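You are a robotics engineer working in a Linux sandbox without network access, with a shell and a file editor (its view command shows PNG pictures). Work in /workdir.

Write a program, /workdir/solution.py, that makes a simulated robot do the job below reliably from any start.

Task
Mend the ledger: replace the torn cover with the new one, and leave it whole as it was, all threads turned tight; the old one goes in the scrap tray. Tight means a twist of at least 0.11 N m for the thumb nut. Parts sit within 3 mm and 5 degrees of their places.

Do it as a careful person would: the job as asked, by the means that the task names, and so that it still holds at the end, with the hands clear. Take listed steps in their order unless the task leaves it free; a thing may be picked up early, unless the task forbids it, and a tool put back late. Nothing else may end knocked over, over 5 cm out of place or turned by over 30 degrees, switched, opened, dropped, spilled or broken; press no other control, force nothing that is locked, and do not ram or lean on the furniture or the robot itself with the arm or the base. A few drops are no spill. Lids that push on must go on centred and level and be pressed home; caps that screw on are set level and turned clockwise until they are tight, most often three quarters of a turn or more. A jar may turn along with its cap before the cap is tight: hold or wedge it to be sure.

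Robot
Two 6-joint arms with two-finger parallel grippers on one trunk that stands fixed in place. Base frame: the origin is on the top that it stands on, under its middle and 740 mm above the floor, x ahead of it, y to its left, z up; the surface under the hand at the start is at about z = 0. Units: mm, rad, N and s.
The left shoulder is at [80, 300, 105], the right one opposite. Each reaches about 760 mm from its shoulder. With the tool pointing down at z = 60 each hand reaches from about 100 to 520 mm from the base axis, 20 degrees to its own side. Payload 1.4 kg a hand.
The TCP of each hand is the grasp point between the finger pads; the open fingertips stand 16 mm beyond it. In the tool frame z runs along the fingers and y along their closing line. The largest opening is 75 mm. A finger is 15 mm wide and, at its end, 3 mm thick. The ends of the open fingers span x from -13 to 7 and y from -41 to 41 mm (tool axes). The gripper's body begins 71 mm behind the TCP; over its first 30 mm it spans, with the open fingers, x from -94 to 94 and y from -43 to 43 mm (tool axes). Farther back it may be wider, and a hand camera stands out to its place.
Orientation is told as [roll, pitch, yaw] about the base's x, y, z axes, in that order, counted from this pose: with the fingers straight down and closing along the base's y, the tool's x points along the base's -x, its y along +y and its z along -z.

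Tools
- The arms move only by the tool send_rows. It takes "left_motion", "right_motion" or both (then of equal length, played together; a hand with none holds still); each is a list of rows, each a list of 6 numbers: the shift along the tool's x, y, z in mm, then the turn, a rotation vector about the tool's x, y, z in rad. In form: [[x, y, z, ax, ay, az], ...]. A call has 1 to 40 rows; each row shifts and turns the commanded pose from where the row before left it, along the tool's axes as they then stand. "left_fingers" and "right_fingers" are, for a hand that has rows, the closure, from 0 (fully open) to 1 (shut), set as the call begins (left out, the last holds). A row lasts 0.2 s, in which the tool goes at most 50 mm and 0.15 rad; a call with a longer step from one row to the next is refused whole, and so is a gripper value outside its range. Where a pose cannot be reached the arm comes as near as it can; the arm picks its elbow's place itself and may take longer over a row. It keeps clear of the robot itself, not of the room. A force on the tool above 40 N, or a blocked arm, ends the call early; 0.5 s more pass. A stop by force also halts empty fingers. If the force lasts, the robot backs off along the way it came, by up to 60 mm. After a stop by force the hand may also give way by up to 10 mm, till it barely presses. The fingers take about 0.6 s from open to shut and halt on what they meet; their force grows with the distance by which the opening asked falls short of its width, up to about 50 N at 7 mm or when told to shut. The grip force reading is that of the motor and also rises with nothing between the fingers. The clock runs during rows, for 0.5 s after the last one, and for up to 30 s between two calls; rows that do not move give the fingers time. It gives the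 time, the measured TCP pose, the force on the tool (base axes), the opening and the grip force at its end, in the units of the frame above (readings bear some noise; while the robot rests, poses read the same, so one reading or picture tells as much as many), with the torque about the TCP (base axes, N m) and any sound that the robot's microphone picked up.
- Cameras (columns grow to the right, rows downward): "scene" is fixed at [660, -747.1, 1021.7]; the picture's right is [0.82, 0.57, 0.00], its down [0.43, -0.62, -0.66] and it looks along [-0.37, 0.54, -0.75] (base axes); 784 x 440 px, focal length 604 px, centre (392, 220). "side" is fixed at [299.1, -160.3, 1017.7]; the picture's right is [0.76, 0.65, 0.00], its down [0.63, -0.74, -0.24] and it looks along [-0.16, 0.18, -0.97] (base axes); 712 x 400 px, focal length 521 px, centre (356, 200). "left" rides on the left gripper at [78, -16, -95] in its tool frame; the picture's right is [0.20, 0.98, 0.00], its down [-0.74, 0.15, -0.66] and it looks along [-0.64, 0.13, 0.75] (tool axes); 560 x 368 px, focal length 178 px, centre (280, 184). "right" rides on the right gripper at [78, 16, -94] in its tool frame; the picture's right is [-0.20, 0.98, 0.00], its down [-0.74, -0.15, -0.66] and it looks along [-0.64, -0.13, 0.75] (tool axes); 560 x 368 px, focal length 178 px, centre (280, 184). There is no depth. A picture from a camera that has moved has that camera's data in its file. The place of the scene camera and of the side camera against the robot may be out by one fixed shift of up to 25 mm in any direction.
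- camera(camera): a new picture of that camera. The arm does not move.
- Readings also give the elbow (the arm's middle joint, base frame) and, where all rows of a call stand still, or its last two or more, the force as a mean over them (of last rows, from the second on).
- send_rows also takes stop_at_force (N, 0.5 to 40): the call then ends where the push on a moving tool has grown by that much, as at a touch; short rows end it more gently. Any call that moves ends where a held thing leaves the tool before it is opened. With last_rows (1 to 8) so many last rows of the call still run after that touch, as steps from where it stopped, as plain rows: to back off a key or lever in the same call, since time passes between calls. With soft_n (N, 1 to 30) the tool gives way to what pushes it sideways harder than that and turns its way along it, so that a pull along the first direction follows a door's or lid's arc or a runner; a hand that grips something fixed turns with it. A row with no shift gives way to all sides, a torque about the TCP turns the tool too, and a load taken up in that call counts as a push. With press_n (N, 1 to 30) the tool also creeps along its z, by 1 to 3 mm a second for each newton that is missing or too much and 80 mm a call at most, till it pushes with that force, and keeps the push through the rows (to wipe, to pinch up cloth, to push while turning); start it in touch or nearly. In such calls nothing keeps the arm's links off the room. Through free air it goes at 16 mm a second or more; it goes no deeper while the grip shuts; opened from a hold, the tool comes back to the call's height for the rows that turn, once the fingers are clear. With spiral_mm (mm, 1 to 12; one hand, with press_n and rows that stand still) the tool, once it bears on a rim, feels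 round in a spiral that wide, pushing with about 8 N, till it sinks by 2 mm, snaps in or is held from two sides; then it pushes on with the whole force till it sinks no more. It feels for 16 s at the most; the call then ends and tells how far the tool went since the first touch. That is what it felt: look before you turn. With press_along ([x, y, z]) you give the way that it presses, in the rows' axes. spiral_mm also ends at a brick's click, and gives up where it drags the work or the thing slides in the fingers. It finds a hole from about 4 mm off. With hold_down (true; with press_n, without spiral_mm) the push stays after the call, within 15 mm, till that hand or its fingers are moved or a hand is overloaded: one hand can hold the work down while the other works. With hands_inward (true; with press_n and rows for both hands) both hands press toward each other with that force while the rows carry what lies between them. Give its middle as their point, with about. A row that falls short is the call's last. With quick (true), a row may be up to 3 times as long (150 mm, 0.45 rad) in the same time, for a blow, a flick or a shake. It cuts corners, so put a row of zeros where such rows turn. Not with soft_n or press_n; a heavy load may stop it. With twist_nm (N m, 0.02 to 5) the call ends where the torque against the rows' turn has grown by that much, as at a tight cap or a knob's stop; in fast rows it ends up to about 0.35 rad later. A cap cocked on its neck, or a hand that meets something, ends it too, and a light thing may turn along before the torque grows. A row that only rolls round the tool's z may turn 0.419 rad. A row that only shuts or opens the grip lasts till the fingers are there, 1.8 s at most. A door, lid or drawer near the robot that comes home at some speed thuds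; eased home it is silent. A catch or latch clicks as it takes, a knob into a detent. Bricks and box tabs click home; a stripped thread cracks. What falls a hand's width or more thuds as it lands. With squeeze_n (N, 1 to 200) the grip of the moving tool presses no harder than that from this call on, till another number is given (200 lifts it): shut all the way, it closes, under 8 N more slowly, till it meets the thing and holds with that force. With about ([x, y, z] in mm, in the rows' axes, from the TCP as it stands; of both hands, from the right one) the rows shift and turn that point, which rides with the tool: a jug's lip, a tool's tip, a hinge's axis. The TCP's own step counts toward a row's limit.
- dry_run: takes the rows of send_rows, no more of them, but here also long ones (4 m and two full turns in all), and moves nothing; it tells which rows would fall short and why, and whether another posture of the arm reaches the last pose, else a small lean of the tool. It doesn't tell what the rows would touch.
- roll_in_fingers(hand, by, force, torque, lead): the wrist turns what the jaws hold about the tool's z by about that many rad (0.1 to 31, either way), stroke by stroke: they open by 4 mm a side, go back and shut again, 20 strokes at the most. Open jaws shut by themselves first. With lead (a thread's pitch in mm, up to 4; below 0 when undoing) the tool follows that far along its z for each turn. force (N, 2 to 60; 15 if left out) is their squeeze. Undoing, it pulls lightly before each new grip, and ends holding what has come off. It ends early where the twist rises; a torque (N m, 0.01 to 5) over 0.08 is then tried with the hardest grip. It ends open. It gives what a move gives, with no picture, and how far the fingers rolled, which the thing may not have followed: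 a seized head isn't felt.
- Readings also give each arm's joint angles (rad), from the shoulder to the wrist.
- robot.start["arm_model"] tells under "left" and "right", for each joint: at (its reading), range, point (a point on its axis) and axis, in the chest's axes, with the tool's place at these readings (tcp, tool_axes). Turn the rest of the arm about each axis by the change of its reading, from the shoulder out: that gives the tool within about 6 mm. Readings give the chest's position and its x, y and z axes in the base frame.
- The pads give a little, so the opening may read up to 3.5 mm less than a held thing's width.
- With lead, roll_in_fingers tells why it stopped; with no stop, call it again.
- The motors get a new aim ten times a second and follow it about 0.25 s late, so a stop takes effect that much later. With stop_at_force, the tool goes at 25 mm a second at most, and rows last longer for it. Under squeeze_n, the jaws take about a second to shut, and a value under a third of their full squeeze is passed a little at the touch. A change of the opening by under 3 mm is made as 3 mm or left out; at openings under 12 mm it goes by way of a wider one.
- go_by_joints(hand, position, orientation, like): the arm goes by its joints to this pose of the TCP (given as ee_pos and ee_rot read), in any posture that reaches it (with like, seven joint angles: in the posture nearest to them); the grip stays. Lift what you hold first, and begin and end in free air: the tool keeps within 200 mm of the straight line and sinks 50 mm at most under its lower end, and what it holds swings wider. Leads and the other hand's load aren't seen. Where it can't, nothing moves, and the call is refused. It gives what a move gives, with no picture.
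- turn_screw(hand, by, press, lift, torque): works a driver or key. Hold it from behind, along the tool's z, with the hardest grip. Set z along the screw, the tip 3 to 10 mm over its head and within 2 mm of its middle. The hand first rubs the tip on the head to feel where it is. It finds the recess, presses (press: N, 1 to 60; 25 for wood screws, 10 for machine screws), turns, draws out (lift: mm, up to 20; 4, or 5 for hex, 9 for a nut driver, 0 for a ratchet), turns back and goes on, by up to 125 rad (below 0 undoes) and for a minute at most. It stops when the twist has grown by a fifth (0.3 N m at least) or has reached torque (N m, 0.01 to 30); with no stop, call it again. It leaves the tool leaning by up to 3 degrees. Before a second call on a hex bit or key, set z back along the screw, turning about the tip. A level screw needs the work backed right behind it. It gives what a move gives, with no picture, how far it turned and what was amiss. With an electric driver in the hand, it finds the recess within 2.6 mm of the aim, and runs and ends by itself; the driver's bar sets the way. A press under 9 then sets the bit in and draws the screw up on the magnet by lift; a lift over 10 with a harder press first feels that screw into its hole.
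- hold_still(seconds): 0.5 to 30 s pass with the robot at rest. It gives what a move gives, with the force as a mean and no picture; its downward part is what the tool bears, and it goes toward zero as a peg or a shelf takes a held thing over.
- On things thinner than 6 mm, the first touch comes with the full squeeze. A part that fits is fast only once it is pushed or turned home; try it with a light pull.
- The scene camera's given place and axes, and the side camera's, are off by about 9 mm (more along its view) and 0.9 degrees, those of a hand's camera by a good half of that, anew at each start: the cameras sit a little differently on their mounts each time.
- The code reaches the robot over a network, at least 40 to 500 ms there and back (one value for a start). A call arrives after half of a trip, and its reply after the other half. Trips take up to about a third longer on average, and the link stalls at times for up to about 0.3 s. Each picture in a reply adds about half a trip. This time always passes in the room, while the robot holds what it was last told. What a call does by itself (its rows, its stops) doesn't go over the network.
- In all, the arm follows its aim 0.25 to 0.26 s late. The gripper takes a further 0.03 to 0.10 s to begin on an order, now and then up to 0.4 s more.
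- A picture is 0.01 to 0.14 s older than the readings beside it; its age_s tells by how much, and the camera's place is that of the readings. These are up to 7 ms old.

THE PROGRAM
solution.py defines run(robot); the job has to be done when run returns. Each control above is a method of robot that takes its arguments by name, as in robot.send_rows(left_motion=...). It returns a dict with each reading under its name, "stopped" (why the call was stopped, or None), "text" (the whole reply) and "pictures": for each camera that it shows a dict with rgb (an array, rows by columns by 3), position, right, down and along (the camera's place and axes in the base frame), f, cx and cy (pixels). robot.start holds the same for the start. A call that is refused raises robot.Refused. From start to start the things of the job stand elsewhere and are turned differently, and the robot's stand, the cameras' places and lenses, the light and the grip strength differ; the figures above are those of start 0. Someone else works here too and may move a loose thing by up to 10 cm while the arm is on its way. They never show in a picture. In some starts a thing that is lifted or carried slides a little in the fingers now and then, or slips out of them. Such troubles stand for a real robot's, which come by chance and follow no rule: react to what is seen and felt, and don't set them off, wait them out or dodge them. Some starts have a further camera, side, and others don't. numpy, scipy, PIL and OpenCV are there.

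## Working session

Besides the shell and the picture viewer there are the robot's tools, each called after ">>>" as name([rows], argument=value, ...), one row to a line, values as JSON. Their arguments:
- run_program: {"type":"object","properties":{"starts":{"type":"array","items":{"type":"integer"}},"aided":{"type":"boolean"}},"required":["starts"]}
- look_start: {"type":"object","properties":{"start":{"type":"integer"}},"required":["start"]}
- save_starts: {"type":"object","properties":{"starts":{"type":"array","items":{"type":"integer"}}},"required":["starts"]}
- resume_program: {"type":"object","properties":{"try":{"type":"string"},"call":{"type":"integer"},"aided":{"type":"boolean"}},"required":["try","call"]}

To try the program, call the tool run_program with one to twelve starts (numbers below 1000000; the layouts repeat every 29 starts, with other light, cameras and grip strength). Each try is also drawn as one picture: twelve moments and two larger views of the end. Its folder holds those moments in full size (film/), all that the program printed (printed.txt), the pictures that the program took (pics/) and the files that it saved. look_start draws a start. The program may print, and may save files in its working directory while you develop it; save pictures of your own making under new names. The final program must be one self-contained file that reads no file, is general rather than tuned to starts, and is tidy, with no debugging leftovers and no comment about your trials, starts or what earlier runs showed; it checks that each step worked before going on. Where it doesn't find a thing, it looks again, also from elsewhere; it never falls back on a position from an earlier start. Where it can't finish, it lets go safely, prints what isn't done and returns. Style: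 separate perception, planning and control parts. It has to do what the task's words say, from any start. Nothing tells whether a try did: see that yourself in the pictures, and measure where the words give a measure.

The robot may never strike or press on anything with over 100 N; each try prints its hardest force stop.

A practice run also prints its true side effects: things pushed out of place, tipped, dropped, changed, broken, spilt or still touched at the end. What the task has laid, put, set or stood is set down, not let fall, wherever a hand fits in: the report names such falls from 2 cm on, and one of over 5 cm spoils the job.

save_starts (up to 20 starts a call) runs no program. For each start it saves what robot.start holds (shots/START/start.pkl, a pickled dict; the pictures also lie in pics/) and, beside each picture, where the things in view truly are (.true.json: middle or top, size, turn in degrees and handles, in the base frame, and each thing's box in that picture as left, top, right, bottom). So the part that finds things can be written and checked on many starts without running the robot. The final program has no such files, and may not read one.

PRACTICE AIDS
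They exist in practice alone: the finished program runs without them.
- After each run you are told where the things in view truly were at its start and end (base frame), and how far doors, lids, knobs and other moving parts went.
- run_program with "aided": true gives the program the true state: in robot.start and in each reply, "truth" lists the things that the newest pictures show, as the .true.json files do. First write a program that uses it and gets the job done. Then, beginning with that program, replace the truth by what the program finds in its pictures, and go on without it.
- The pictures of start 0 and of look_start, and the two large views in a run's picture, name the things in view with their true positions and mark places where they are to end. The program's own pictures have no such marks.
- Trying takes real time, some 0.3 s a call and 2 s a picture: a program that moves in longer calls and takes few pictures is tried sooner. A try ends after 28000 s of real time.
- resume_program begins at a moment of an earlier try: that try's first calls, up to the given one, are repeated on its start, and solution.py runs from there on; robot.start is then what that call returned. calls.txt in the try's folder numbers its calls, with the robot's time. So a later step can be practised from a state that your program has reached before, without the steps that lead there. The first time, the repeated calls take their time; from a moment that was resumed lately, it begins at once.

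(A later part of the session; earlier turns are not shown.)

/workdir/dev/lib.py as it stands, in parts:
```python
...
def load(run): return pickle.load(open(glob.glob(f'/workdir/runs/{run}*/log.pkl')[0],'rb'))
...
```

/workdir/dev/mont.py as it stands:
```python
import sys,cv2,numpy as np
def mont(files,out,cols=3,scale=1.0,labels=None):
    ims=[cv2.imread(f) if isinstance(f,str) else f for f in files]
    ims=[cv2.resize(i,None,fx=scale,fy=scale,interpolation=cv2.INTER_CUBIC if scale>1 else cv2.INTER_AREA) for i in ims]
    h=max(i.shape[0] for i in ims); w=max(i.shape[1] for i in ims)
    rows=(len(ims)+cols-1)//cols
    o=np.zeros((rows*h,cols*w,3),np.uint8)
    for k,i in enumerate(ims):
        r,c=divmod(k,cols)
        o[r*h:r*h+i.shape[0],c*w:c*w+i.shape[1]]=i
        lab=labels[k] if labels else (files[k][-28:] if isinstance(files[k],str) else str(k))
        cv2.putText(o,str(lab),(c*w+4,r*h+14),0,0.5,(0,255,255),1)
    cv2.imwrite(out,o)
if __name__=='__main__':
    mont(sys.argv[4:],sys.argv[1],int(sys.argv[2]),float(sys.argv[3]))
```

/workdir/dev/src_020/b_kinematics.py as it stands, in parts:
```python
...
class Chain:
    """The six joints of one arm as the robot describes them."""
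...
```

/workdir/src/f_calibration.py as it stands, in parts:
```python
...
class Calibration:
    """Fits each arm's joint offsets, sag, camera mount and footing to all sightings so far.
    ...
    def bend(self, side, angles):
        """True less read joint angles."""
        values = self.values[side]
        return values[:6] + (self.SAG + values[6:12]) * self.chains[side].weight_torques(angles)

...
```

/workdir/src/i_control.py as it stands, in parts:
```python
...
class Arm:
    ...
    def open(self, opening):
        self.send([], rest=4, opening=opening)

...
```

```bash
cd /workdir; cat src/c_things.py src/d_edges.py
```

```text
# =====================================================================================
# What the things look like. Each has its origin under its middle. A cover and the ledger
# have x toward the spine.
# =====================================================================================

BOOK_HALF = np.array([82.5, 112.5])     # the ledger's and the covers'
BOARD_HEIGHT = 3.0
BAR_EDGE, BAR_HEIGHT = 56.0, 12.0       # the stiff bar along a cover's spine
BAR_MIDDLE = (BAR_EDGE + BOOK_HALF[0]) / 2
POSTS = np.array([[69.3, 70.0, 0.0], [69.3, -70.0, 0.0]])
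PAGES_HEIGHT, POST_HEIGHT = 27.0, 46.0
HOLE_RADIUS = 3.6
NUT_RADIUS, NUT_HEIGHT = 12.0, 13.0
NUT_SEAT = PAGES_HEIGHT + BAR_HEIGHT    # the height of a tight nut's underside
NUT_FREE = POST_HEIGHT - 1              # that of a nut at the top of its thread
THREAD_LEAD = 1 / (2 * np.pi)           # mm a rad
TRAY_HALF, TRAY_HEIGHT, TRAY_FLOOR = np.array([102.5, 132.5]), 28.0, 4.0
FINGER_REACH = 16.0                     # from the TCP to the fingertips
FULL_OPENING = 75.0
PLATE_HALF = np.array([36.0, 100.0])    # the plate that an arm stands on

GREEN, BLUE, SLATE = np.array([[85, 110, 80], [60, 85, 140], [70, 75, 105]], float)
BROWN, UMBER, BRASS = np.array([[125, 85, 58], [105, 72, 60], [215, 170, 80]], float)
PAPER, GREY, RED = np.array([[215, 205, 180], [150, 148, 145], [190, 110, 100]], float)

# Each tint's chroma, and how far a pixel may differ: in hue, or, for the greys, in chroma.
TINTS = {"green": ((-0.13, -0.22), 0.5), "blue": ((-0.25, 0.43), 0.35), "brown": ((0.34, -0.36), 0.3),
         "brass": ((0.24, -0.68), 0.22), "grey": ((0.04, -0.05), 0.09), "white": ((0.03, -0.07), 0.12)}


@dataclass(eq=False)
class Thing:
    """A thing of the job: how it is told in a picture, its solid parts, and where it is."""
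    name: str
    outline: "Outline"
    tint: str                   # the colour of its face
    half: np.ndarray            # half the size of its face
    face: float                 # the height of its face
    solids: list                # boxes, each as its lowest and highest corner
    least_edges: int            # a sighting has to match so many
    level: float = 0.0          # the height of what it lies on
    pose: np.ndarray = None     # None while it is not found, is covered or is in a hand
    refuge: np.ndarray = None   # where a cover can be put back if it does not get to its goal
    landmark: int = None
    on_ledger: bool = False     # a cover that sits on the posts
    astray: bool = False        # it has fallen, and may lie at any height and slant
    is_upright: bool = True     # a nut with its hole downward

    def boxes(self, pose):
        """The corners of each of its solids when it has this pose."""
        return [apply(pose, box_corners(*solid)) for solid in self.solids]

    def underside(self):
        counts = np.ceil(self.half / 8).astype(int) + 1
        return np.array([(x, y, 0) for x in np.linspace(-1, 1, counts[0]) * self.half[0]
                         for y in np.linspace(-1, 1, counts[1]) * self.half[1]])


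def make_cover(torn):
    name, tint = ("torn cover", "brown") if torn else ("new cover", "blue")
    cover = Thing(name, None, tint, BOOK_HALF, BOARD_HEIGHT, [], 40)
    dress_cover(cover)
    return cover


def dress_cover(cover, nut_heights=None):
    """Gives the cover the looks that it has by itself, or on the posts with nuts at these heights."""
    x, y = BOOK_HALF
    cover.on_ledger = nut_heights is not None
    cover.outline = cover_outline(cover.tint == "brown", cover.on_ledger)
    cover.solids = [((-x, -y, 0), (x, y, BOARD_HEIGHT)), ((BAR_EDGE, -y, 0), (x, y, BAR_HEIGHT))]
    for index, post in enumerate(POSTS):
        if not cover.on_ledger:
            cover.outline.ring(post + (0, 0, BAR_HEIGHT), HOLE_RADIUS, -SLATE, count=10)
        elif nut_heights[index] is None:
            cover.solids.append((post - (4, 4, 0), post + (4, 4, POST_HEIGHT - PAGES_HEIGHT)))
        else:
            r, top = NUT_RADIUS, nut_heights[index] + NUT_HEIGHT - PAGES_HEIGHT
            cover.solids.append((post - (r, r, 0), post + (r, r, top)))
            draw_nut(cover.outline, post + (0, 0, top - NUT_HEIGHT), 16)
            cover.outline.blocks.append((post - (r - 1, r - 1, 0), post + (r - 1, r - 1, top - 1)))


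def make_ledger():
    x, y = BOOK_HALF
    posts = [(post - (4, 4, 0), post + (4, 4, POST_HEIGHT)) for post in POSTS]
    return Thing("ledger", ledger_outline(), "white", BOOK_HALF - 3, PAGES_HEIGHT,
                 [((-x, -y, 0), (x, y, PAGES_HEIGHT))] + posts, 20)


def make_nut():
    r = NUT_RADIUS
    return Thing("thumb nut", nut_outline(), "brass", np.array([r - 2, r - 2]), NUT_HEIGHT,
                 [((-r, -r, 0), (r, r, NUT_HEIGHT))], 10)


def make_tray():
    (x, y), wall, z = TRAY_HALF, 4.0, TRAY_HEIGHT
    solids = [((-x, -y, 0), (x, y, TRAY_FLOOR)), ((-x, -y, 0), (wall - x, y, z)),
              ((x - wall, -y, 0), (x, y, z)), ((-x, -y, 0), (x, wall - y, z)),
              ((-x, y - wall, 0), (x, y, z))]
    return Thing("scrap tray", tray_outline(), "grey", TRAY_HALF, z / 2, solids, 24)


def robot_solids(feet):
    """The corners of the robot's parts that stand on the table, up to where a carried thing may meet them."""
    column = box_corners((-42, -42, 0), (42, 42, 75))
    plate = box_corners((*-PLATE_HALF, 0), (*PLATE_HALF, 4))
    return [column] + [foot + solid for foot in feet for solid in (plate, column)]


def box_corners(low, high):
    return np.array(list(itertools.product(*zip(low, high))), float)


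def cover_outline(torn, on_ledger):
    """A cover's gilt border, its label, its rim and its bar, and the pages under a torn corner."""
    face, bar = (BROWN, UMBER) if torn else (BLUE, SLATE)
    (x, y), z, top = BOOK_HALF, BOARD_HEIGHT, BAR_HEIGHT
    outline = Outline()
    fore, back, side, shaded = -74.0, 47.5, 103.2, 0.75 * GREEN
    border = dict(contrast=BRASS - face, ridge=True)
    outline.line((fore, -18 if torn else 3 - side, z), (fore, side - 3, z), (1, 0, 0), **border)
    outline.line((back, 3 - side, z), (back, side - 3, z), (-1, 0, 0), **border)
    outline.line((fore + 3, side, z), (back - 3, side, z), (0, -1, 0), **border)
    outline.line((-6 if torn else fore + 3, -side, z), (back - 3, -side, z), (0, 1, 0), **border)
    for way, label_end in ((1, -55.25), (-1, 28.75)):
        outline.line((-53, 9.4 * way, z), (27, 9.4 * way, z), (0, -way, 0), PAPER - face)
        outline.line((label_end, -7, z), (label_end, 7, z), (way, 0, 0), PAPER - face, step=4)
        far_side = dict(inward=(0, -way, 0), facing=(0, -way, 0))
        corner = -8.0 if torn and way < 0 else 2 - x
        outline.line((corner, y * way, z), (BAR_EDGE - 2, y * way, z), contrast=face - shaded, **far_side)
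        outline.line((BAR_EDGE + 3, y * way, top), (x - 3, y * way, top), contrast=bar - shaded,
                     **far_side)
    outline.line((-x, -16 if torn else 2 - y, z), (-x, y - 2, z), (1, 0, 0), face - shaded, facing=(1, 0, 0))
    if torn and on_ledger:
        outline.line((-x, 2 - y, z), (-x, -24, z), (1, 0, 0), PAPER - GREEN, facing=(1, 0, 0))
        outline.line((2 - x, -y, z), (-16, -y, z), (0, 1, 0), PAPER - GREEN, facing=(0, 1, 0))
    outline.line((x, 2 - y, top), (x, y - 2, top), (-1, 0, 0), bar - shaded, facing=(-1, 0, 0))
    outline.line((BAR_EDGE, 2 - y, top), (BAR_EDGE, y - 2, top), (1, 0, 0), bar, facing=(-1, 0, 0))
    outline.blocks.append(((BAR_EDGE, -y, 0), (x, y, top)))
    return outline


def ledger_outline():
    """The ledger without its front cover: the top page and the posts."""
    fore, back, side, z = -79.9, 81.3, 108.8, PAGES_HEIGHT
    outline = Outline()
    for way, x in ((1, fore), (-1, back)):
        outline.line((x, 2 - side, z), (x, side - 2, z), (way, 0, 0), PAPER - GREEN)
        outline.line((fore + 2, side * way, z), (back - 2, side * way, z), (0, -way, 0), PAPER - GREEN)
    for post in POSTS:
        outline.flanks(post + (0, 0, z + 2), 15, 2.65, BRASS * 0.8 - PAPER, count=5)
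        outline.ring(post + (0, 0, POST_HEIGHT - 1), 2.65, BRASS * 0.8 - PAPER, half=-1)
    return outline


def nut_outline():
    outline = Outline()
    draw_nut(outline, np.zeros(3), 24)
    return outline


def draw_nut(outline, foot, count):
    """The rim of a nut's top: brighter than its own side, and more golden than anything behind it."""
    for half, contrast in ((1, BRASS - GREEN), (-1, (1, 0.1, -1))):
        outline.ring(foot + (0, 0, NUT_HEIGHT - 0.7), NUT_RADIUS - 0.1, contrast, count, half)


def tray_outline():
    """The outer edge of the tray's rim, where it stands out from the table by being less green."""
    (x, y), z = TRAY_HALF - 0.3, TRAY_HEIGHT - 0.5
    outline = Outline()
    for way in (1, -1):
        for start, end, inward in (((x * way, 12 - y, z), (x * way, y - 12, z), (-way, 0, 0)),
                                   ((12 - x, y * way, z), (x - 12, y * way, z), (0, -way, 0))):
            outline.line(start, end, inward, (1, -1.85, 1), facing=np.add(inward, (0, 0, -0.1)))
    return outline


def fingers_outline(side):
    """The open fingers as the hand's own camera sees them, in the tool's axes."""
    z = np.array([11.55, 3.55, -4.45, -12.45, -24.45, -38.45])
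    front = np.array([5.9, 6.1, 6.4, 6.9, 8.0, 8.7])
    nearer = ([-12.1, -19.15, -23.45, -27.6, -33.9, -41.5], [41.15, 42.45, 43.7, 44.75, 48.6, 53.85])
    farther = ([-10.7, -17.75, -23.55, -29.15, -37.7, -47.8], [40.95, 42.2, 43.3, 44.2, 47.75, 52.75])
    dark = dict(contrast=(-1, -1, -1), facing=(1, 0, -1))
    outline = Outline()
    for way, (rear, outer) in zip((-1, 1) if side == "left" else (1, -1), (nearer, farther)):
        inner_edge = np.c_[rear, np.full(6, 38.5 * way), z]
        outer_edge = np.c_[front, np.multiply(outer, way), z]
        for edge, inward in ((inner_edge, (1, way, 0)), (outer_edge, (-1, -way, 0))):
            for start, end in zip(edge, edge[1:]):
                outline.line(start, end, inward, step=np.linalg.norm(end - start) / 3, **dark)
        outline.add((6.85, 39.3 * way, 13.55), (0, 1.5, 0), (0, 0, -1), **dark)
    return outline


def hand_bodies(opening):
    """Convex bodies that cover the fingers and the gripper, in the tool's axes."""
    sections = (((8, 16), (-13, 16), 3.5), ((8, -12), (-31, -12), 7.5), ((11, -40), (-50, -40), 18),
                ((15, -68), (-66, -68), 33))
    bodies = [box_corners((-94, -47, -120), (24, 47, -62))]
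    for way, pair in itertools.product((1, -1), zip(sections, sections[1:])):
        bodies.append(np.array([(x, way * (opening / 2 + y), z) for front, rear, thick in pair
                                for (x, z), y in ((front, 0), (front, thick), (rear, 0))]))
    return bodies


def hand_points(opening):
    """The points of the fingers and of the gripper's body that may meet something below."""
    body = list(itertools.product(np.linspace(-94, 94, 9), (-43, 0, 43), [-68]))
    return np.vstack(hand_bodies(opening)[1:] + [body])


# =====================================================================================
# Perception, first part: fitting the outline of a thing to a picture
# =====================================================================================

class Picture:
    """A picture, its lens, its camera's pose and a mask of what is known to be in the way."""

    def __init__(self, data):
        self.rgb = np.asarray(data["rgb"], np.float32)
        self.focal = data["f"]
        self.centre = np.array([data["cx"], data["cy"]]) - 0.5
        axes = np.array([data["right"], data["down"], data["along"]]).T
        self.pose = make_pose(data["position"], Rotation.from_matrix(axes).as_rotvec())
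        self.hidden = np.zeros(self.rgb.shape[:2], np.uint8)

    @cached_property
    def chroma(self):
        """The logarithms of red and of blue over green, less the cast that shows on the table."""
        light = np.log(cv2.blur(self.rgb, (2, 2)) + 8)
        chroma = light[..., [0, 2]] - light[..., [1]]
        table = chroma[np.linalg.norm(chroma - TINTS["green"][0], axis=2) < 0.13]
        if len(table) > 2000:
            chroma -= np.median(table, axis=0) - TINTS["green"][0]
        return chroma

    def project(self, points):
        """Pixels of points that are given in the camera's axes."""
        return self.focal * points[..., :2] / np.maximum(points[..., 2:], 1e-3) + self.centre

    def sample(self, pixels):
        pixels = pixels.astype(np.float32)
        return cv2.remap(self.rgb, pixels[..., 0], pixels[..., 1], cv2.INTER_CUBIC,
                         borderMode=cv2.BORDER_REPLICATE)

    def shows(self, points):
        """Which of these points, in the camera's axes, lie in the open part of the picture."""
        pixels = self.project(points)
        size = np.array(self.hidden.shape[::-1])
        inside = (points[..., 2] > 20) & ((pixels > 3) & (pixels < size - 4)).all(-1)
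        cells = np.clip(pixels, 0, size - 1).astype(int)
        return inside & (self.hidden[cells[..., 1], cells[..., 0]] == 0)

    def hide(self, points, grow=2):
        """Masks the convex body round these points, which are given in the camera's axes."""
        points = points[points[:, 2] > 10]
        if len(points) >= 3:
            hull = cv2.convexHull(np.clip(self.project(points), -4000, 4000).astype(np.int32))
            cv2.fillConvexPoly(self.hidden, hull, 1)
            cv2.polylines(self.hidden, [hull], True, 1, 2 * grow + 1)


@dataclass
class Edges:
    """Short pieces of edge in a thing's own axes."""
    points: np.ndarray
    along: np.ndarray       # each piece from end to end
    inward: np.ndarray      # toward the side that has the stated contrast
    contrast: np.ndarray    # the colour of that side less the other's
    ridge: np.ndarray       # thin lines rather than steps
    facing: np.ndarray      # a piece is seen only from this side
    radius: np.ndarray      # not 0: the flank of an upright cylinder round the point

    def __getitem__(self, which):
        return Edges(*(values[which] for values in vars(self).values()))


class Outline:
    """The edges of a thing, and the solid blocks of it that may hide some of them."""

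    def __init__(self):
        self.pieces, self.blocks = [], []

    def add(self, point, along, inward, contrast, ridge=False, facing=(0, 0, 1), radius=0.0):
        contrast = np.asarray(contrast, float)
        self.pieces.append((point, along, inward, contrast / np.linalg.norm(contrast), ridge,
                            facing, radius))

    def line(self, start, end, inward, contrast, step=7.0, **kind):
        start, end = np.array(start, float), np.array(end, float)
        count = max(1, round(np.linalg.norm(end - start) / step))
        for k in range(count):
            self.add(start + (end - start) * (k + 0.5) / count, (end - start) / count, inward,
                     contrast, **kind)

    def ring(self, centre, radius, contrast, count=16, half=0):
        """A level circle: all of it, or just its half near the eye (1) or far from it (-1)."""
        for angle in np.arange(count) * 2 * np.pi / count:
            self.add(centre + radius * heading(angle), heading(angle + np.pi / 2) * radius * 0.2,
                     -heading(angle), contrast,
                     facing=half * (heading(angle) - (0, 0, 0.15)) if half else (0, 0, 1))

    def flanks(self, foot, height, radius, contrast, count=4):
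        for side, k in itertools.product((-1, 1), range(count)):
            self.add(np.add(foot, (0, 0, height * (k + 0.5) / count)), (0, 0, height / count),
                     (0, 0, 0), contrast, radius=side * radius)

    @cached_property
    def edges(self):
        return Edges(*(np.array(values, float) for values in zip(*self.pieces)))

    def seen_from(self, picture, pose):
        """The edges that show when the thing has this pose in the camera's axes."""
        eye = inverse(pose)[:3, 3]
        edges = self.edges[np.arange(len(self.pieces))]
        across = np.cross((0, 0, 1), eye - edges.points)
        across /= np.linalg.norm(across, axis=1, keepdims=True) + 1e-9
        edges.points += across * edges.radius[:, None]
        edges.inward -= across * np.sign(edges.radius)[:, None]
        sight = eye - edges.points + 1e-9
        keep = (sight * edges.facing).sum(1) > 0.02 * np.linalg.norm(sight, axis=1)
        for low, high in self.blocks:
            first = (np.array(low) + 0.3 - edges.points) / sight
            second = (np.array(high) - 0.3 - edges.points) / sight
            enter, leave = np.minimum(first, second).max(1), np.maximum(first, second).min(1)
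            keep &= (leave <= enter) | (enter <= 0)
        return edges[keep & picture.shows(apply(pose, edges.points))]


@dataclass
class Fit:
    pose: np.ndarray        # of the thing in the camera's axes, held toward the guess
    free_pose: np.ndarray   # the same by the picture alone
    weight: np.ndarray      # the picture's information on a twist in the thing's axes
    matched: int
    share: float            # of the edges in view, those that were found

    @property
    def is_firm(self):
        """Whether edges were found in enough directions to fix the thing's place."""
        firmness = np.linalg.eigvalsh(self.weight[:2, :2])
        return self.matched * firmness[0] > 2 * firmness.sum()

    @property
    def range(self):
        return np.linalg.norm(self.pose[:3, 3])

    @property
    def merit(self):
        return self.matched * self.share ** 2


def edge_candidates(picture, edges, pose, reach):
    """Across each edge: its normal in the picture, and the three best places with their strengths."""
    def pixels(points):
        return picture.project(apply(pose, points))

    middle = pixels(edges.points)
    along = pixels(edges.points + edges.along / 2) - pixels(edges.points - edges.along / 2)
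    normals = along[:, ::-1] * [1, -1]
    normals /= np.linalg.norm(normals, axis=1, keepdims=True) + 1e-9
    inward = pixels(edges.points + edges.inward * 0.1) - middle
    normals *= np.where((inward * normals).sum(1) < 0, -1, 1)[:, None]

    offsets = np.arange(-reach - 4, reach + 4.01, 0.5)
    grid = (middle[:, None, None] + offsets[None, :, None, None] * normals[:, None, None]
            + np.linspace(-0.4, 0.4, 5)[None, None, :, None] * along[:, None, None])
    colours = picture.sample(grid.reshape(len(middle), -1, 2)).reshape(*grid.shape[:3], 3).mean(2)
    signal = np.einsum("nlc,nc->nl", colours, edges.contrast)
    response = np.where(edges.ridge[:, None] > 0,
                        -8 * ndimage.gaussian_filter1d(signal, 2.0, axis=1, order=2),
                        4 * ndimage.gaussian_filter1d(signal, 1.5, axis=1, order=1))
    response /= ndimage.uniform_filter1d(colours.mean(2), 13, axis=1) + 25

    inner = response[:, 8:-8]
    peaks = np.where((inner > response[:, 7:-9]) & (inner >= response[:, 9:-7]) & (inner > 0.04),
                     inner, 0)
    best = np.argsort(-peaks, axis=1)[:, :3]
    strength = np.take_along_axis(peaks, best, 1)
    before, at, after = (np.take_along_axis(response, best + 8 + k, 1) for k in (-1, 0, 1))
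    fine = 0.25 * (before - after) / np.minimum(before - 2 * at + after, -1e-9) * (strength > 0)
    return normals, (middle * normals).sum(1)[:, None] + offsets[best + 8] + fine, strength


def edge_slopes(picture, points, normals, pose):
    """How each edge moves across itself with a twist in the thing's axes."""
    seen = apply(pose, points)
    depth = np.maximum(seen[:, 2:], 1.0)
    slope = np.c_[normals / depth, -(normals * seen[:, :2]).sum(1, keepdims=True) / depth ** 2]
    slope = picture.focal * slope @ pose[:3, :3]
    return np.c_[slope, np.cross(points, slope)]


def shows_hole(picture, nut):
    """Whether the face of a nut that has this pose in the camera's axes is dark in its middle."""
    points = [[radius * heading(k * np.pi / 6) + (0, 0, NUT_HEIGHT) for k in range(12)] for radius in (1, 7)]
    middle, around = picture.sample(picture.project(apply(nut, points))).sum(-1)
    return bool(middle.mean() < 0.6 * np.percentile(around, 20))


FIT_STAGES = ((30, (14, 9, 6, 4, 3)), (10, (4, 3, 2)), (4, (1.5, 1.0, 0.7)), (3, (0.7, 0.6, 0.6)))


def fit_outline(outline, picture, guess, spread, first_stage=0):
    """Draws the outline onto the picture's edges, with ever less tolerance for a miss.

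    The guess is in the camera's axes; spread tells how far it may be off, as a twist.
    """
    pose, prior = guess.copy(), np.diag(np.asarray(spread, float) ** -2)
    for reach, tolerances in FIT_STAGES[first_stage:]:
        edges = outline.seen_from(picture, pose)
        if len(edges.points) < 4:
            return Fit(guess, guess, np.zeros((6, 6)), 0, 0.0)
        normals, places, strength = edge_candidates(picture, edges, pose, reach)
        for tolerance in np.repeat(tolerances, 3):
            now = (picture.project(apply(pose, edges.points)) * normals).sum(1)
            misses = places - now[:, None]
            belief = np.minimum(strength, 0.3) * np.exp(-0.5 * (misses / tolerance) ** 2)
            belief /= belief.sum(1, keepdims=True) + 0.03
            slopes = edge_slopes(picture, edges.points, normals, pose)
            weight = (slopes.T * belief.sum(1)) @ slopes / tolerance ** 2
            pull = slopes.T @ (belief * misses).sum(1) / tolerance ** 2
            step = np.linalg.solve(weight + prior, pull - prior @ twist_of(inverse(guess) @ pose))
            last, pose = pose, pose @ make_pose(step[:3], step[3:])
    free = np.linalg.solve(weight + np.diag([1e-3] * 3 + [50.0] * 3), pull)
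    found = belief.sum(1) > 0.4
    return Fit(pose, last @ make_pose(free[:3], free[3:]), weight, int(found.sum()), found.mean())
```

```bash
cd /workdir; cat src/b_kinematics.py src/f_calibration.py; cat dev/debug.py; cat dev/lib.py
```

```text
# =====================================================================================
# Kinematics
# =====================================================================================

class Chain:
    """The six joints of one arm as the robot describes them."""

    JOINTS = [0, 1, 3, 4, 5, 6]

    def __init__(self, start, side):
        model = start["arm_model"][side]
        chest = np.array(start["chest position"], float)
        self.zero = np.array(model["at"])[self.JOINTS]
        self.limits = np.array(model["range"])[self.JOINTS]
        self.points = np.array(model["point"])[self.JOINTS] + chest
        axes = np.array(model["axis"])[self.JOINTS]
        self.axes = axes / np.linalg.norm(axes, axis=1, keepdims=True)
        turn = Rotation.from_matrix(np.array(model["tool_axes"]).T).as_rotvec()
        self.tool = make_pose(np.array(model["tcp"]) + chest, turn)
        self.foot = self.points[0] * [1, 1, 0]

    def links(self, angles):
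        """The tool's pose, each joint's axis and a point on each axis."""
        turn, offset = np.eye(3), np.zeros(3)
        axes, points = np.empty((6, 3)), np.empty((6, 3))
        for i, change in enumerate(angles - self.zero):
            axes[i] = turn @ self.axes[i]
            points[i] = turn @ self.points[i] + offset
            turn = turn @ rotation(self.axes[i] * change)
            offset = points[i] - turn @ self.points[i]
        pose = np.eye(4)
        pose[:3, :3], pose[:3, 3] = turn, offset
        return pose @ self.tool, axes, points

    def forward(self, angles):
        return self.links(angles)[0]

    def first_guess(self, pose):
        """Joint angles that turn the arm, in its starting posture, toward this pose."""
        foot_to_wrist = apply(pose, WRIST_IN_TOOL) - self.foot
        now = apply(self.tool, WRIST_IN_TOOL) - self.foot
        swing = wrap(np.arctan2(foot_to_wrist[1], foot_to_wrist[0]) - np.arctan2(now[1], now[0]))
        roll = wrap(tool_yaw(pose) - tool_yaw(self.tool) - swing)
        guess = self.zero.copy()
        guess[0] += swing * self.axes[0, 2]
        guess[5] = wrap(guess[5] + roll * np.sign(self.axes[5, 2]))
        return guess

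    def solve(self, pose, guess=None):
        """Joint angles for a tool pose, or None. The joints' limits are not looked at."""
        angles = self.first_guess(pose) if guess is None else np.array(guess, float)
        for _ in range(20):
            now, axes, points = self.links(angles)
            turn = cv2.Rodrigues(pose[:3, :3] @ now[:3, :3].T)[0].ravel()
            error = np.r_[(pose[:3, 3] - now[:3, 3]) / 300, turn]
            if np.abs(error).max() < 3e-5:
                return angles
            jacobian = np.r_[np.cross(axes, now[:3, 3] - points).T / 300, axes.T]
            step = np.linalg.solve(jacobian.T @ jacobian + 1e-5 * np.eye(6), jacobian.T @ error)
            angles += step * min(1.0, 0.5 / np.abs(step).max())
        return None

    def margin(self, angles):
        """How far the joint nearest to a limit is from it."""
        return float(min((angles - self.limits[:, 0]).min(), (self.limits[:, 1] - angles).min()))

    def weight_torques(self, angles):
        """Roughly what the arm's own weight asks of each joint, in N m."""
        pose, axes, points = self.links(angles)
        masses = ((1.2, (points[1] + points[2]) / 2, 2), (1.0, (points[2] + points[3]) / 2, 3),
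                  (0.5, points[4], 4), (0.4, points[5], 5), (0.7, apply(pose, (-44, 0, -110)), 6))
        torques = np.zeros(6)
        for mass, centre, carriers in masses:
            lever = (centre - points[:carriers]) / 1000
            torques[:carriers] += 9.81 * mass * (axes[:carriers, 1] * lever[:, 0]
                                                 - axes[:carriers, 0] * lever[:, 1])
        return torques


WRIST_IN_TOOL = np.array([-44.0, 0.0, -165.0])


def read_pose(reply, side):
    turn = Rotation.from_euler("xyz", reply[side + "_ee_rot"]).as_rotvec()
    return make_pose(reply[side + "_ee_pos"], turn) @ POINT_DOWN


# =====================================================================================
# Perception, third part: learning from the pictures where the hands truly are
# =====================================================================================

class Calibration:
    """Fits each arm's joint offsets, sag, camera mount and footing to all sightings so far.

    A sighting is of the hand's own fingers or of a landmark: a thing that lies flat at a known
    height and has not moved since it was first seen.
    """

    SAG = np.radians([0.0, 0.1, 0.25, 0.85, 0.85, 0.0])     # a joint's usual give per N m
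    SPREAD = np.r_[[0.035] * 6, np.radians([1e-3, 0.15, 0.15, 0.3, 0.3, 1e-3]),
                   (2.8, 2.8, 6.0), [0.005] * 3, (14.0, 4.0, 2.0), (0.005, 0.012, 1e-4)]
    COUNT = len(SPREAD)
    PLAY = 0.0012                                           # what no fit explains, a joint

    def __init__(self, start, chains):
        self.chains = chains
        self.values = {side: np.zeros(self.COUNT) for side in chains}
        self.mounts = {}
        for side in chains:
            mount = inverse(read_pose(start, side)) @ Picture(start["pictures"][side]).pose
            mount[:3, 3] = (77.8, -16.15 if side == "left" else 16.15, -94.9)
            self.mounts[side] = mount
        self.landmarks, self.sightings = [], []
        self.covariance = {side: np.diag(self.SPREAD ** 2) for side in chains}

    def bend(self, side, angles):
        """True less read joint angles."""
        values = self.values[side]
        return values[:6] + (self.SAG + values[6:12]) * self.chains[side].weight_torques(angles)

    def footing(self, side):
        """From the arm's own frame to the true one."""
        foot, values = self.chains[side].foot, self.values[side]
        return make_pose(foot + values[18:21], values[21:24]) @ make_pose(-foot)

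    def tool(self, side, angles):
        return self.footing(side) @ self.chains[side].forward(angles + self.bend(side, angles))

    def angles(self, side, tool, guess=None):
        """The joint angles that are read when the tool truly has this pose, or None."""
        angles = self.chains[side].solve(inverse(self.footing(side)) @ tool, guess)
        return None if angles is None else angles - self.bend(side, angles)

    def mount(self, side):
        values = self.values[side]
        return self.mounts[side] @ make_pose(values[12:15], values[15:18])

    def slopes(self, side, angles, pose):
        """How a thing seen at this pose shifts, in its own axes, with each of an arm's values."""
        chain = self.chains[side]
        tool, axes, points = chain.links(angles + self.bend(side, angles))
        to_thing = inverse(pose) @ self.footing(side)
        joints = adjoint(to_thing) @ np.r_[np.cross(points, axes).T, axes.T]
        return np.c_[joints, joints * chain.weight_torques(angles),
                     adjoint(to_thing @ tool @ self.mount(side)),
                     adjoint(to_thing @ make_pose(chain.foot))]

    def doubt(self, side, angles, pose):
        """How far a thing seen at this pose may truly be off, as a twist in its axes."""
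        slopes = self.slopes(side, angles, pose)
        variance = np.diag(slopes @ self.covariance[side] @ slopes.T)
        return np.sqrt(variance + (slopes[:, :6] ** 2).sum(1) * self.PLAY ** 2)

    def new_landmark(self, pose):
        self.landmarks.append(pose.copy())
        return len(self.landmarks) - 1

    @property
    def oddness(self):
        return sum(((values / self.SPREAD) ** 2).sum() for values in self.values.values())

    def add(self, side, angles, fit, landmark=None):
        """Takes a sighting in, unless only most unlikely values would explain it."""
        noise = 0.3 * np.linalg.inv(fit.weight + np.diag([1e-3] * 3 + [50.0] * 3))
        noise += np.diag([0.15 ** 2] * 3 + [0.001 ** 2] * 3)
        if landmark is not None:
            joints = self.slopes(side, angles, self.landmarks[landmark])[:, :6]
            noise += joints @ joints.T * self.PLAY ** 2
        whiten = np.linalg.inv(np.linalg.cholesky(noise))
        oddness, before = self.oddness, copy.deepcopy((self.values, self.landmarks, self.covariance))
        self.sightings.append((side, angles, fit.free_pose, whiten, landmark))
        for _ in range(4 if len(self.sightings) < 16 else 2):
            self.improve()
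        if self.oddness > oddness + 35:
            self.sightings.pop()
            self.values, self.landmarks, self.covariance = before

    def improve(self):
        """One Gauss-Newton step, in which sightings that disagree with the rest count less."""
        columns = {side: slice(self.COUNT * k, self.COUNT * (k + 1))
                   for k, side in enumerate(self.chains)}
        size = 2 * self.COUNT + 3 * len(self.landmarks)
        weight, pull = np.eye(size) * 1e-6, np.zeros(size)
        for side, own in columns.items():
            weight[own, own] = np.diag(self.SPREAD ** -2)
            pull[own] = -self.values[side] / self.SPREAD ** 2
        misses, slopes = zip(*(self.linearise(sighting, columns, size) for sighting in self.sightings))
        misses, slopes = np.array(misses), np.array(slopes)
        trust = np.ones(len(misses))
        for _ in range(4):
            total = weight + np.einsum("k,kij,kil->jl", trust, slopes, slopes, optimize=True)
            step = np.linalg.solve(total, pull - np.einsum("k,kij,ki->j", trust, slopes, misses))
            trust = 1 / (1 + ((misses + slopes @ step) ** 2).sum(1) / 25)
        covariance = np.linalg.inv(total)
        for side, own in columns.items():
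            self.values[side] += step[own]
            self.covariance[side] = covariance[own, own]
        for k, (x, y, yaw) in enumerate(step[2 * self.COUNT:].reshape(-1, 3)):
            self.landmarks[k] = self.landmarks[k] @ flat_pose(x, y, 0, yaw)

    def linearise(self, sighting, columns, size):
        side, angles, seen, whiten, landmark = sighting
        slopes = np.zeros((6, size))
        if landmark is None:
            miss = twist_of(self.mount(side) @ seen)
            slopes[:, columns[side]][:, 12:18] = adjoint(self.mount(side))
        else:
            pose = self.landmarks[landmark]
            miss = twist_of(inverse(pose) @ self.tool(side, angles) @ self.mount(side) @ seen)
            slopes[:, columns[side]] = self.slopes(side, angles, pose)
            slopes[[0, 1, 5], 2 * self.COUNT + 3 * landmark + np.arange(3)] = -1
        return whiten @ miss, whiten @ slopes


# ---- development only ----
import functools,pickle,traceback,sys,time
class Logger:
    def __init__(s,robot): s.r=robot;s.start=robot.start;s.Refused=robot.Refused;s.log=[('start',{},robot.start)];s.truth=robot.start.get('truth');s.t=0
    def __getattr__(s,name):
        def f(**k):
            r=getattr(s.r,name)(**k);s.log.append((name,k,r));s.truth=r.get('truth',s.truth);s.t=r.get('time',s.t);return r
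        return f
OUT=[];LOG=[None]
def say(*a): OUT.append(f'{len(LOG[0].log)-1:3d} '+' '.join(str(x) for x in a))
def P(T): return 'None' if T is None else '(%.1f %.1f %.1f y%.1f t%.1f)'%(*T[:3,3],np.degrees(yaw_of(T) if T[2,2]>0 else tool_yaw(T)),np.degrees(tilt_of(T)))
def TW(e): return '[%.1f %.1f %.1f | %.1f %.1f %.1f]'%(*e[:3],*np.degrees(e[3:]))
def tru(name): return ' '.join('<%g %g %g y%g t%g>'%(*t['centre'][:2],t['foot_top_z'][0],t['yaw'],t['tilt']) for t in (LOG[0].truth or []) if name in t['name'])
def wrapm(cls,name,after,before=None):
    old=getattr(cls,name)
    @functools.wraps(old)
    def new(*a,**k):
        if before: before(*a,**k)
        r=old(*a,**k)
        if after: after(r,*a,**k)
        return r
    setattr(cls,name,new)
FITS=[]
ALL=[]
_fo=fit_outline
def fit_outline(o,p,g,sp,st=0):
    f=_fo(o,p,g,sp,st);FITS.append(f)
    ALL.append(dict(call=getattr(p,'call',-1),edges=dict(vars(o.edges)),blocks=o.blocks,guess=g,spread=sp,stage=st,pose=f.pose,matched=f.matched,share=f.share,hidden=np.packbits(p.hidden),cam=p.pose.copy()));return f
wrapm(Arm,'view',lambda v,a:setattr(v,'call',len(LOG[0].log)-1))
wrapm(World,'sight',lambda r,w,v,t,loaded=False:say('sight',v.side[0],t.name,r,'' if t.is_upright else 'HOLE',P(t.pose) if r else '',' '.join('%d/%.2f'%(f.matched,f.share) for f in FITS),tru(t.name) if r else ''),lambda *a,**k:FITS.clear())
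wrapm(World,'sight_held',lambda r,w,v,t,h:say('held',t.name,None if r is None else TW(twist_of(inverse(h)@r)),tru(t.name)))
wrapm(World,'sight_nut_on_post',lambda r,w,v,p:say('nut on post',r and '%.1f'%r,'exp',w.nut_heights[p] and '%.1f'%w.nut_heights[p],tru('nut')))
def _send(r,a,c,**k):
    a.reply=LOG[0].log[-1][2]
    o={x:y for x,y in k.items() if x in('opening','stop_at_force','twist_nm','press_n','spiral_mm') and y is not None}
    e=twist_of(inverse(a.command)@a.read)
    if (o and not k.get('quick')) or r or VERBOSE or (k.get('rest')==3): say('  send',a.side[0],o,P(a.pose),'lag',TW(e),'F',a.force,'M',a.moment,'w',a.opening,'STOP '+str(a.reply['stopped'])[11:75] if r else '')
    x=[l for l in a.reply['text'].split('\n') if not l.startswith(('left','right','chest','time','stopped'))]
    if x: say('   text',' / '.join(x)[:300])
VERBOSE=False
wrapm(Arm,'send',_send)
wrapm(NutTurner,'comes_up',lambda r,t:say('comes_up',r,P(t.arm.pose),t.arm.force,tru('nut')))
wrapm(NutTurner,'wind_up',lambda r,t:say('twist',r,[x[2]['left_moment'][2] for x in LOG[0].log[-14:] if 'left_moment' in x[2]],t.frictions and np.median(t.frictions),'h %.2f'%t.height,tru('nut'),tru('ledger')))
wrapm(Arm,'settle',lambda r,a,p,*x,**k:say('  settled',TW(a.miss(p))))
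wrapm(Arm,'reset_command',None,lambda a:say('  reset',TW(twist_of(inverse(a.command)@a.read))))
for n in[n for n in vars(Job) if not n.startswith('_') and n not in('next_step','mend','turner_at','confirm','left_undone') and callable(getattr(Job,n))]+['find','close_in','carry','set_down','survey','put_aside','clear_hands']:
    wrapm(Job if n in vars(Job) else Hands,n,None,lambda s,*a,n=n,**k:say('==',n,'t=%.0f'%LOG[0].t,*[getattr(x,'name',getattr(x,'side',x)) for x in a if isinstance(x,(int,str,Thing,Arm))]))
_pcm=plan_cover_move
def plan_cover_move(*a):
    t=time.time();m=_pcm(*a);say('plan',m and (m.side,'%.0f'%np.degrees(tool_yaw(m.grip)),P(m.goal),m.is_last),'%.1fs'%(time.time()-t));return m
_run=run;_ti=Trouble.__init__
def _tinit(s,*a): _ti(s,*a);say('!! trouble',*a)
Trouble.__init__=_tinit
JOBS=[];wrapm(Hands,'__init__',lambda r,s,*a:JOBS.append(s))
import copy,glob,os
RESUME=None
SNAP={}
def THINGS(w): return [w.torn,w.new,w.ledger,w.tray]+w.nuts
def snapshot(job):
    w=job.world
    return copy.deepcopy(dict(call=len(LOG[0].log)-1+OFFSET[0],cal={k:v for k,v in vars(job.calibration).items() if k!='chains'},table=w.green,lain=w.lain,heights=w.nut_heights,
        things=[{k:getattr(t,k) for k in('level','pose','landmark','on_ledger','astray','is_upright')} for t in THINGS(w)],
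        arms={h:{k:v for k,v in vars(a).items() if k not in('robot','calibration','chain','reach','held','reply','world')} for h,a in job.arms.items()},
        job={k:v for k,v in vars(job).items() if isinstance(v,(bool,int,float,set,tuple))}))
def restore(job,S):
    w=job.world;vars(job.calibration).update(S['cal']);w.green=S['table'];w.lain=S.get('lain',w.lain);vars(job).update(S['job']);w.nut_heights=S.get('heights',[None,None])
    for h,a in job.arms.items(): vars(a).update(S['arms'][h])
    for t,d in zip(THINGS(w),S['things']): vars(t).update(d)
    for c in(w.torn,w.new): dress_cover(c,w.nut_heights if c.on_ledger else None)
OFFSET=[0];_next=Job.next_step;K=[0];STOP=[None];HOOK=[None]
class Enough(BaseException): pass
def next_step(job):
    if RESUME and K[0]==0:
        S=pickle.load(open(glob.glob(f'/workdir/runs/{RESUME[0]}/snap.pkl')[0],'rb'));S=[s for s in S.values() if s['call']==RESUME[1]][-1];restore(job,S);OFFSET[0]=S['call'];K[0]=1
        if HOOK[0]: HOOK[0](job)
    call=len(LOG[0].log)-1+OFFSET[0];st=_next(job)
    if call not in SNAP:
        SNAP[call]=snapshot(job);say('STEP',st and st[0].__name__,'at call',call);pickle.dump(SNAP,open('snap.pkl','wb'))
    if STOP[0] and st and STOP[0](job,st): return None
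    return st
Job.next_step=next_step
def run(robot):
    np.set_printoptions(suppress=True,precision=2,linewidth=200)
    robot=LOG[0]=Logger(robot);t0=time.time()
    global RESUME
    if isinstance(RESUME,list):
        def gap(c):
            S=pickle.load(open(f'/workdir/runs/{c[0]}/snap.pkl','rb'))[c[1]];return sum(distance(S['arms'][h]['read'],read_pose(robot.start,h)) for h in('left','right'))
        RESUME=min(RESUME,key=gap);print(RESUME)
    if RESUME: OFFSET[0]=RESUME[1];robot.start=pickle.load(open(glob.glob(f'/workdir/runs/{RESUME[0]}/log.pkl')[0],'rb'))[0][2];robot.log[0]=('start',{},robot.start)
    try: _run(robot)
    except Enough: pass
    except Exception: OUT.append(''.join(l+'\n' for l in traceback.format_exc().split('\n') if 'File' in l and 'in new' not in l or l[:1] not in ' '));print(traceback.format_exc()[-200:])
    finally:
        open('trace.txt','w').write('\n'.join(OUT)+'\n')
        for n,k,r in robot.log:
            for p in r.get('pictures',{}).values(): p['rgb']=np.asarray(p['rgb'],np.uint8)
        pickle.dump(robot.log,open('log.pkl','wb'));pickle.dump(ALL,open('fits.pkl','wb'))
        if JOBS:
            w=JOBS[0].world;np.save('table.npy',w.green);print('calls',len(robot.log),'sim %.0f'%robot.t,'real %.0f'%(time.time()-t0),'troubles',sum('!!' in l for l in OUT))
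import sys,pickle,glob,json,time
sys.path.insert(0,'/workdir/dev')
for f in sorted(glob.glob('/workdir/src/*.py')): exec(compile(open(f).read(),f,'exec'))
from mont import mont
np.set_printoptions(suppress=True,precision=2,linewidth=200)
def rp(reply,side):
    pose=np.eye(4);pose[:3,:3]=Rotation.from_euler('xyz',reply[side+'_ee_rot']).as_matrix();pose[:3,3]=reply[side+'_ee_pos'];return pose@POINT_DOWN
def misses(o,pic,X):
    e=o.seen_from(pic,X);n,pl,s=edge_candidates(pic,e,X,3);m=pl-(pic.project(apply(X,e.points))*n).sum(1)[:,None]
    b=np.minimum(s,.3)*np.exp(-.5*(m/.7)**2);b/=b.sum(1,keepdims=True)+.03
    return e,n,(b*m).sum(1)/(b.sum(1)+1e-9),b.sum(1)
def draw(o,pic,X,S=2,gamma=.8,crop=None):
    im=cv2.resize((255*(np.clip(pic.rgb,0,255)/255)**gamma).astype(np.uint8)[:,:,::-1].copy(),None,fx=S,fy=S,interpolation=cv2.INTER_CUBIC)
    if len(o.seen_from(pic,X).points):
        e,n,m,w=misses(o,pic,X)
        for p,w in zip(pic.project(apply(X,e.points)),w): cv2.circle(im,tuple(int(v) for v in((p+.5)*S-.5)*8),10,(0,255,0) if w>.4 else (0,0,255),-1,cv2.LINE_AA,3)
    cs,_=cv2.findContours(cv2.resize(pic.hidden,None,fx=S,fy=S,interpolation=0),1,1);cv2.drawContours(im,cs,-1,(255,0,255),1)
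    if crop: im=im[int(crop[1]*S):int(crop[3]*S),int(crop[0]*S):int(crop[2]*S)]
    return im
def true_pose(t): return flat_pose(t['centre'][0],t['centre'][1],t['foot_top_z'][0],np.radians(t['yaw']))
def load(run): return pickle.load(open(glob.glob(f'/workdir/runs/{run}*/log.pkl')[0],'rb'))
def angles_of(chain,r,h): return chain.solve(read_pose(r,h),np.array(r[h+'_joint angles'])[Chain.JOINTS])
def start_cal(st):
    ch={h:Chain(st,h) for h in('left','right')};cal=Calibration(st,ch)
    for h in ch:
        f=fit_outline(fingers_outline(h),Picture(st['pictures'][h]),inverse(cal.mount(h)),[4.5,2.7,4.5]+[.005]*3);cal.add(h,None,f)
    return ch,cal
def hand_pic(cal,d,last,h):
    p=Picture(d);q=angles_of(cal.chains[h],last,h);p.pose=cal.tool(h,q)@cal.mount(h)
    for b in hand_bodies(last[h+'_gripper_width']): p.hide(apply(inverse(cal.mount(h)),b))
    return p,q
BACKLASH=np.radians([.12,.03,0.001,0.001,.045,.05])
def walk(L):
    """Yields (index, hand, picture data, last reading, angles less slack, reply) for hand pictures."""
    ch={h:Chain(L[0][2],h) for h in('left','right')};sl={h:np.zeros(6) for h in ch};q={}
    for i,(name,k,r) in enumerate(L):
        if 'left_ee_pos' in r:
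            last=r
            for h in ch:
                n=angles_of(ch[h],r,h);sl[h]=np.clip(sl[h]+n-q.get(h,n),-BACKLASH,BACKLASH);q[h]=n
        if name=='camera' and k['camera'] in ch: h=k['camera'];yield i,h,r['pictures'][h],last,q[h]-sl[h],r
def hand_pic(cal,d,last,h,q):
    p=Picture(d);p.pose=cal.tool(h,q)@cal.mount(h)
    for b in hand_bodies(last[h+'_gripper_width']): p.hide(apply(inverse(cal.mount(h)),b))
    return p
def job_at(run,call=None):
    """A Job-like object restored from a snapshot."""
    import types
    d=glob.glob(f'/workdir/runs/{run}')[0];S=pickle.load(open(d+'/snap.pkl','rb'));s=S[call] if call is not None else S[max(S)]
    st=pickle.load(open(d+'/log.pkl','rb'))[0][2]
    j=Job(types.SimpleNamespace(start=st));w=j.world;vars(j.calibration).update(s['cal']);w.green=s['table'];w.lain|=s['lain'];w.nut_heights=s['heights'];vars(j).update(s['job'])
    for h,a in j.arms.items(): vars(a).update(s['arms'][h])
    for t,v in zip([w.torn,w.new,w.ledger,w.tray]+w.nuts,s['things']): vars(t).update(v)
    for c in(w.torn,w.new): dress_cover(c,w.nut_heights if c.on_ledger else None)
    return j
def P(T): return 'None' if T is None else '(%.1f %.1f %.1f y%.1f)'%(*T[:3,3],np.degrees(yaw_of(T) if T[2,2]>0 else tool_yaw(T)))
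```

```bash
cd /workdir; cat dev/ed.py; cat dev/plan_all.py; grep -E "STEP|!!" runs/026_start6/trace.txt | head -40
```

```text
def sub(f,a,b,n=1):
    s=open(f).read();assert s.count(a)>=1,(f,a);open(f,'w').write(s.replace(a,b) if n==0 else s.replace(a,b,n))
def cut(f,a,b,new):
    """Replaces from the start of a up to the start of b (or the end if b is None)."""
    s=open(f).read();i=s.index(a);k=len(s) if b is None else s.index(b,i);open(f,'w').write(s[:i]+new+s[k:])
A,B,C,D,E,F,G,H,I,J=['/workdir/src/'+n+'.py' for n in 'a_geometry b_kinematics c_things d_edges e_search f_calibration g_world h_planning i_control j_task'.split()]
"""Plans the whole job on true poses for each layout."""
from lib import *
def world_for(s):
    st=pickle.load(open(f'/workdir/shots/{s}/start.pkl','rb'));T=json.load(open(f'/workdir/shots/{s}/pics/000_scene.true.json'))['things']
    ch={h:Chain(st,h) for h in('left','right')};cal=Calibration(st,ch);w=World(cal)
    g=lambda n:[t for t in T if t['name']==n]
    w.torn.pose=flattened(true_pose(g('torn cover')[0]),27);w.ledger.pose=flattened(w.torn.pose,0);w.new.pose=flattened(true_pose(g('new cover')[0]),0);w.tray.pose=flattened(true_pose(g('scrap tray')[0]),0)
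    p=Picture(st['pictures']['scene']);m=w.plan.tinted(p,0,['green'])[0]>0;m=ndimage.binary_opening(m,iterations=2);P=w.plan.places
    front=np.percentile(P[m][:,0],99.7);bk=max(g('pocket volume'),key=lambda t:t['centre'][1])['centre']
    t=(P[...,0]<front)&(P[...,1]<w.tray.pose[1,3]+165)
    t&=~((np.abs(P[...,0]-80)<40)&(np.abs(np.abs(P[...,1])-300)<100));t&=np.hypot(P[...,0]+20,P[...,1])>75
    t&=~((np.abs(P[...,0]-bk[0]-10)<90)&(P[...,1]<bk[1]+25));w.green=t
    return w,{h:Reach(h,cal) for h in ch},front
def job(s):
    w,R,front=world_for(s);rs=list(R.values());out=f'{s:2d} f{front:.0f}';sw=[]
    for post in(0,1):
        k=plan_sweep(rs,w.cover,post,w.terrain());sw.append(k)
        if k is None: return out+' NO SWEEP'
        out+=f' {k.side[0]}{k.high-k.low:.1f}';w.note_nut(post,None);hold=shift(z=NUT_GRIP)@POINT_DOWN
        start=down_pose((*w.post_place(post)[:2],51+NUT_GRIP),k.high)@hold
        r=nut_rest(R[k.side],w.nuts[post],hold,start,T:=w.terrain(),w.new.pose[:2,3],lambda f:next(nut_grips(R[k.side],f,T,.12),None) is not None)
        if r is None: return out+' NO REST'
        w.nuts[post].pose=r;out+=' (%.0f,%.0f r%.0f)'%(*r[:2,3],w.terrain(w.nuts[post]).elbow_room(r[None,:3,3]))
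    goals=[w.tray.pose@flat_pose(0,0,TRAY_FLOOR,t)@shift(x=-4) for t in(0,np.pi)]
    for cover,goals in((w.torn,goals),(w.new,[flattened(w.ledger.pose,27)])):
        for n in range(3):
            m=plan_cover_move(rs,cover,goals,w.terrain(cover))
            if m is None: return out+f' NO MOVE {cover.name}'
            dress_cover(cover);cover.pose=m.goal;cover.level=m.goal[2,3];out+=' '+m.side[0].upper()
            if m.is_last: break
            out+='(%.0f,%.0f r%.0f)'%(*m.goal[:2,3],w.terrain(cover).elbow_room(apply(m.goal,cover.underside())))
        out+=' |'
    w.note_on_ledger(w.new)
    for post in(0,1):
        k=plan_sweep(rs,w.cover,post,w.terrain());nut=w.nuts[post];gr=list(nut_grips(R[k.side],nut.pose[:3,3],w.terrain(nut),.05))
        if not gr: return out+' NO NUT GRIP'
        start=flattened(gr[0]@hold,0);nut.pose=None
        ok=carry_path(R[k.side],nut,hold,start,flat_pose(*w.post_place(post)[:2],POST_HEIGHT+16,k.view),w.terrain());out+=' ok' if ok else ' NO CARRY';w.note_nut(post,39)
    v=[len(list(viewing_poses(min(rs,key=lambda r:np.linalg.norm(r.chain.foot-p)),p,w.terrain()))) for p in(w.tray.pose[:3,3],w.ledger.pose[:3,3])]
    return out+f' views {v}'
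if __name__=='__main__':
    from multiprocessing import Pool
    with Pool(2) as P:
        for l in P.imap(job,[int(a) for a in sys.argv[1:]] or range(29)): print(l,flush=True)
  0 STEP recover_nut at call 148
 22 STEP recover_nut at call 170
 49 STEP recover_nut at call 197
 70 STEP recover_nut at call 218
 90 STEP recover_nut at call 238
108 !! trouble the thumb nut slipped from the left hand
110 STEP recover_nut at call 258
119 !! trouble the thumb nut is not where it was
121 STEP recover_nut at call 269
146 STEP recover_nut at call 294
171 STEP recover_nut at call 319
192 STEP recover_nut at call 340
220 STEP scrap_torn_cover at call 368
```

```bash
cd /workdir/dev; cat > q8.py <<'E'
from lib import *
for run in sys.argv[1:]:
    L=load(run);ch={h:Chain(L[0][2],h) for h in('left','right')}
    S=pickle.load(open(f'/workdir/runs/{run}/snap.pkl','rb'));s=S[max(S)]
    cal=Calibration(L[0][2],ch);vars(cal).update(s['cal'])
    out=run
    for h in ch:
        q=np.array([np.array(r[h+'_joint angles'])[Chain.JOINTS] for n,k,r in L if h+'_joint angles' in r])
        i=q[:,3].argmax()
        out+=f'  {h} max q3 {q[i,3]:.3f} bend {cal.bend(h,q[i])[3]:+.3f} off {cal.values[h][:6].round(3)}'
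    print(out)
print(ch['left'].limits)
E
python3 q8.py 023_start{0,1,2,6,7,8,9,11,12,18,26,27}
```

```text
023_start0  left max q3 1.541 bend -0.067 off [ 0.    0.   -0.01 -0.07  0.02 -0.06]  right max q3 1.496 bend -0.051 off [-0.01  0.   -0.01 -0.05 -0.05 -0.02]
023_start1  left max q3 1.482 bend +0.074 off [-0.02 -0.02  0.01  0.07 -0.03  0.02]  right max q3 1.487 bend -0.011 off [ 0.01  0.01 -0.01 -0.01  0.01  0.04]
023_start2  left max q3 1.496 bend +0.031 off [-0.01  0.   -0.01  0.03 -0.04  0.03]  right max q3 1.491 bend +0.030 off [ 0.    0.01 -0.01  0.03  0.03  0.02]
023_start6  left max q3 1.499 bend +0.044 off [-0.    0.02 -0.01  0.04 -0.   -0.03]  right max q3 1.494 bend +0.031 off [ 0.    0.01 -0.01  0.03  0.    0.  ]
023_start7  left max q3 1.520 bend -0.022 off [-0.    0.03 -0.01 -0.03 -0.01 -0.03]  right max q3 1.496 bend +0.008 off [-0.01 -0.   -0.    0.   -0.02  0.03]
023_start8  left max q3 1.492 bend -0.017 off [ 0.02  0.01 -0.01 -0.02  0.01 -0.07]  right max q3 1.497 bend +0.067 off [-0.01  0.01 -0.02  0.06 -0.01 -0.01]
023_start9  left max q3 1.475 bend +0.087 off [-0.01  0.   -0.01  0.08  0.01 -0.  ]  right max q3 1.494 bend -0.011 off [ 0.01  0.02 -0.01 -0.01 -0.02  0.07]
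023_start11  left max q3 1.515 bend -0.045 off [-0.01  0.01 -0.01 -0.05 -0.04 -0.09]  right max q3 1.485 bend -0.045 off [-0.01  0.02 -0.01 -0.05  0.02 -0.04]
023_start12  left max q3 1.504 bend +0.040 off [-0.02 -0.01 -0.01  0.03 -0.02 -0.02]  right max q3 1.494 bend -0.083 off [ 0.01  0.01 -0.   -0.08  0.01 -0.04]
023_start18  left max q3 1.485 bend +0.032 off [-0.   -0.01 -0.01  0.03  0.05 -0.03]  right max q3 1.487 bend -0.039 off [ 0.01  0.01 -0.01 -0.04 -0.02  0.02]
023_start26  left max q3 1.496 bend +0.053 off [-0.02  0.02 -0.01  0.05  0.   -0.02]  right max q3 1.491 bend -0.033 off [ 0.01  0.02 -0.02 -0.04 -0.01 -0.  ]
023_start27  left max q3 1.491 bend -0.035 off [ 0.02  0.04 -0.03 -0.04 -0.    0.  ]  right max q3 1.489 bend +0.068 off [-0.01  0.   -0.01  0.06  0.03 -0.04]
[[-2.58  3.02]
 [-1.54  2.06]
 [ 0.03  3.05]
 [-1.54  1.54]
 [ 0.03  3.11]
 [-2.06  2.06]]
```

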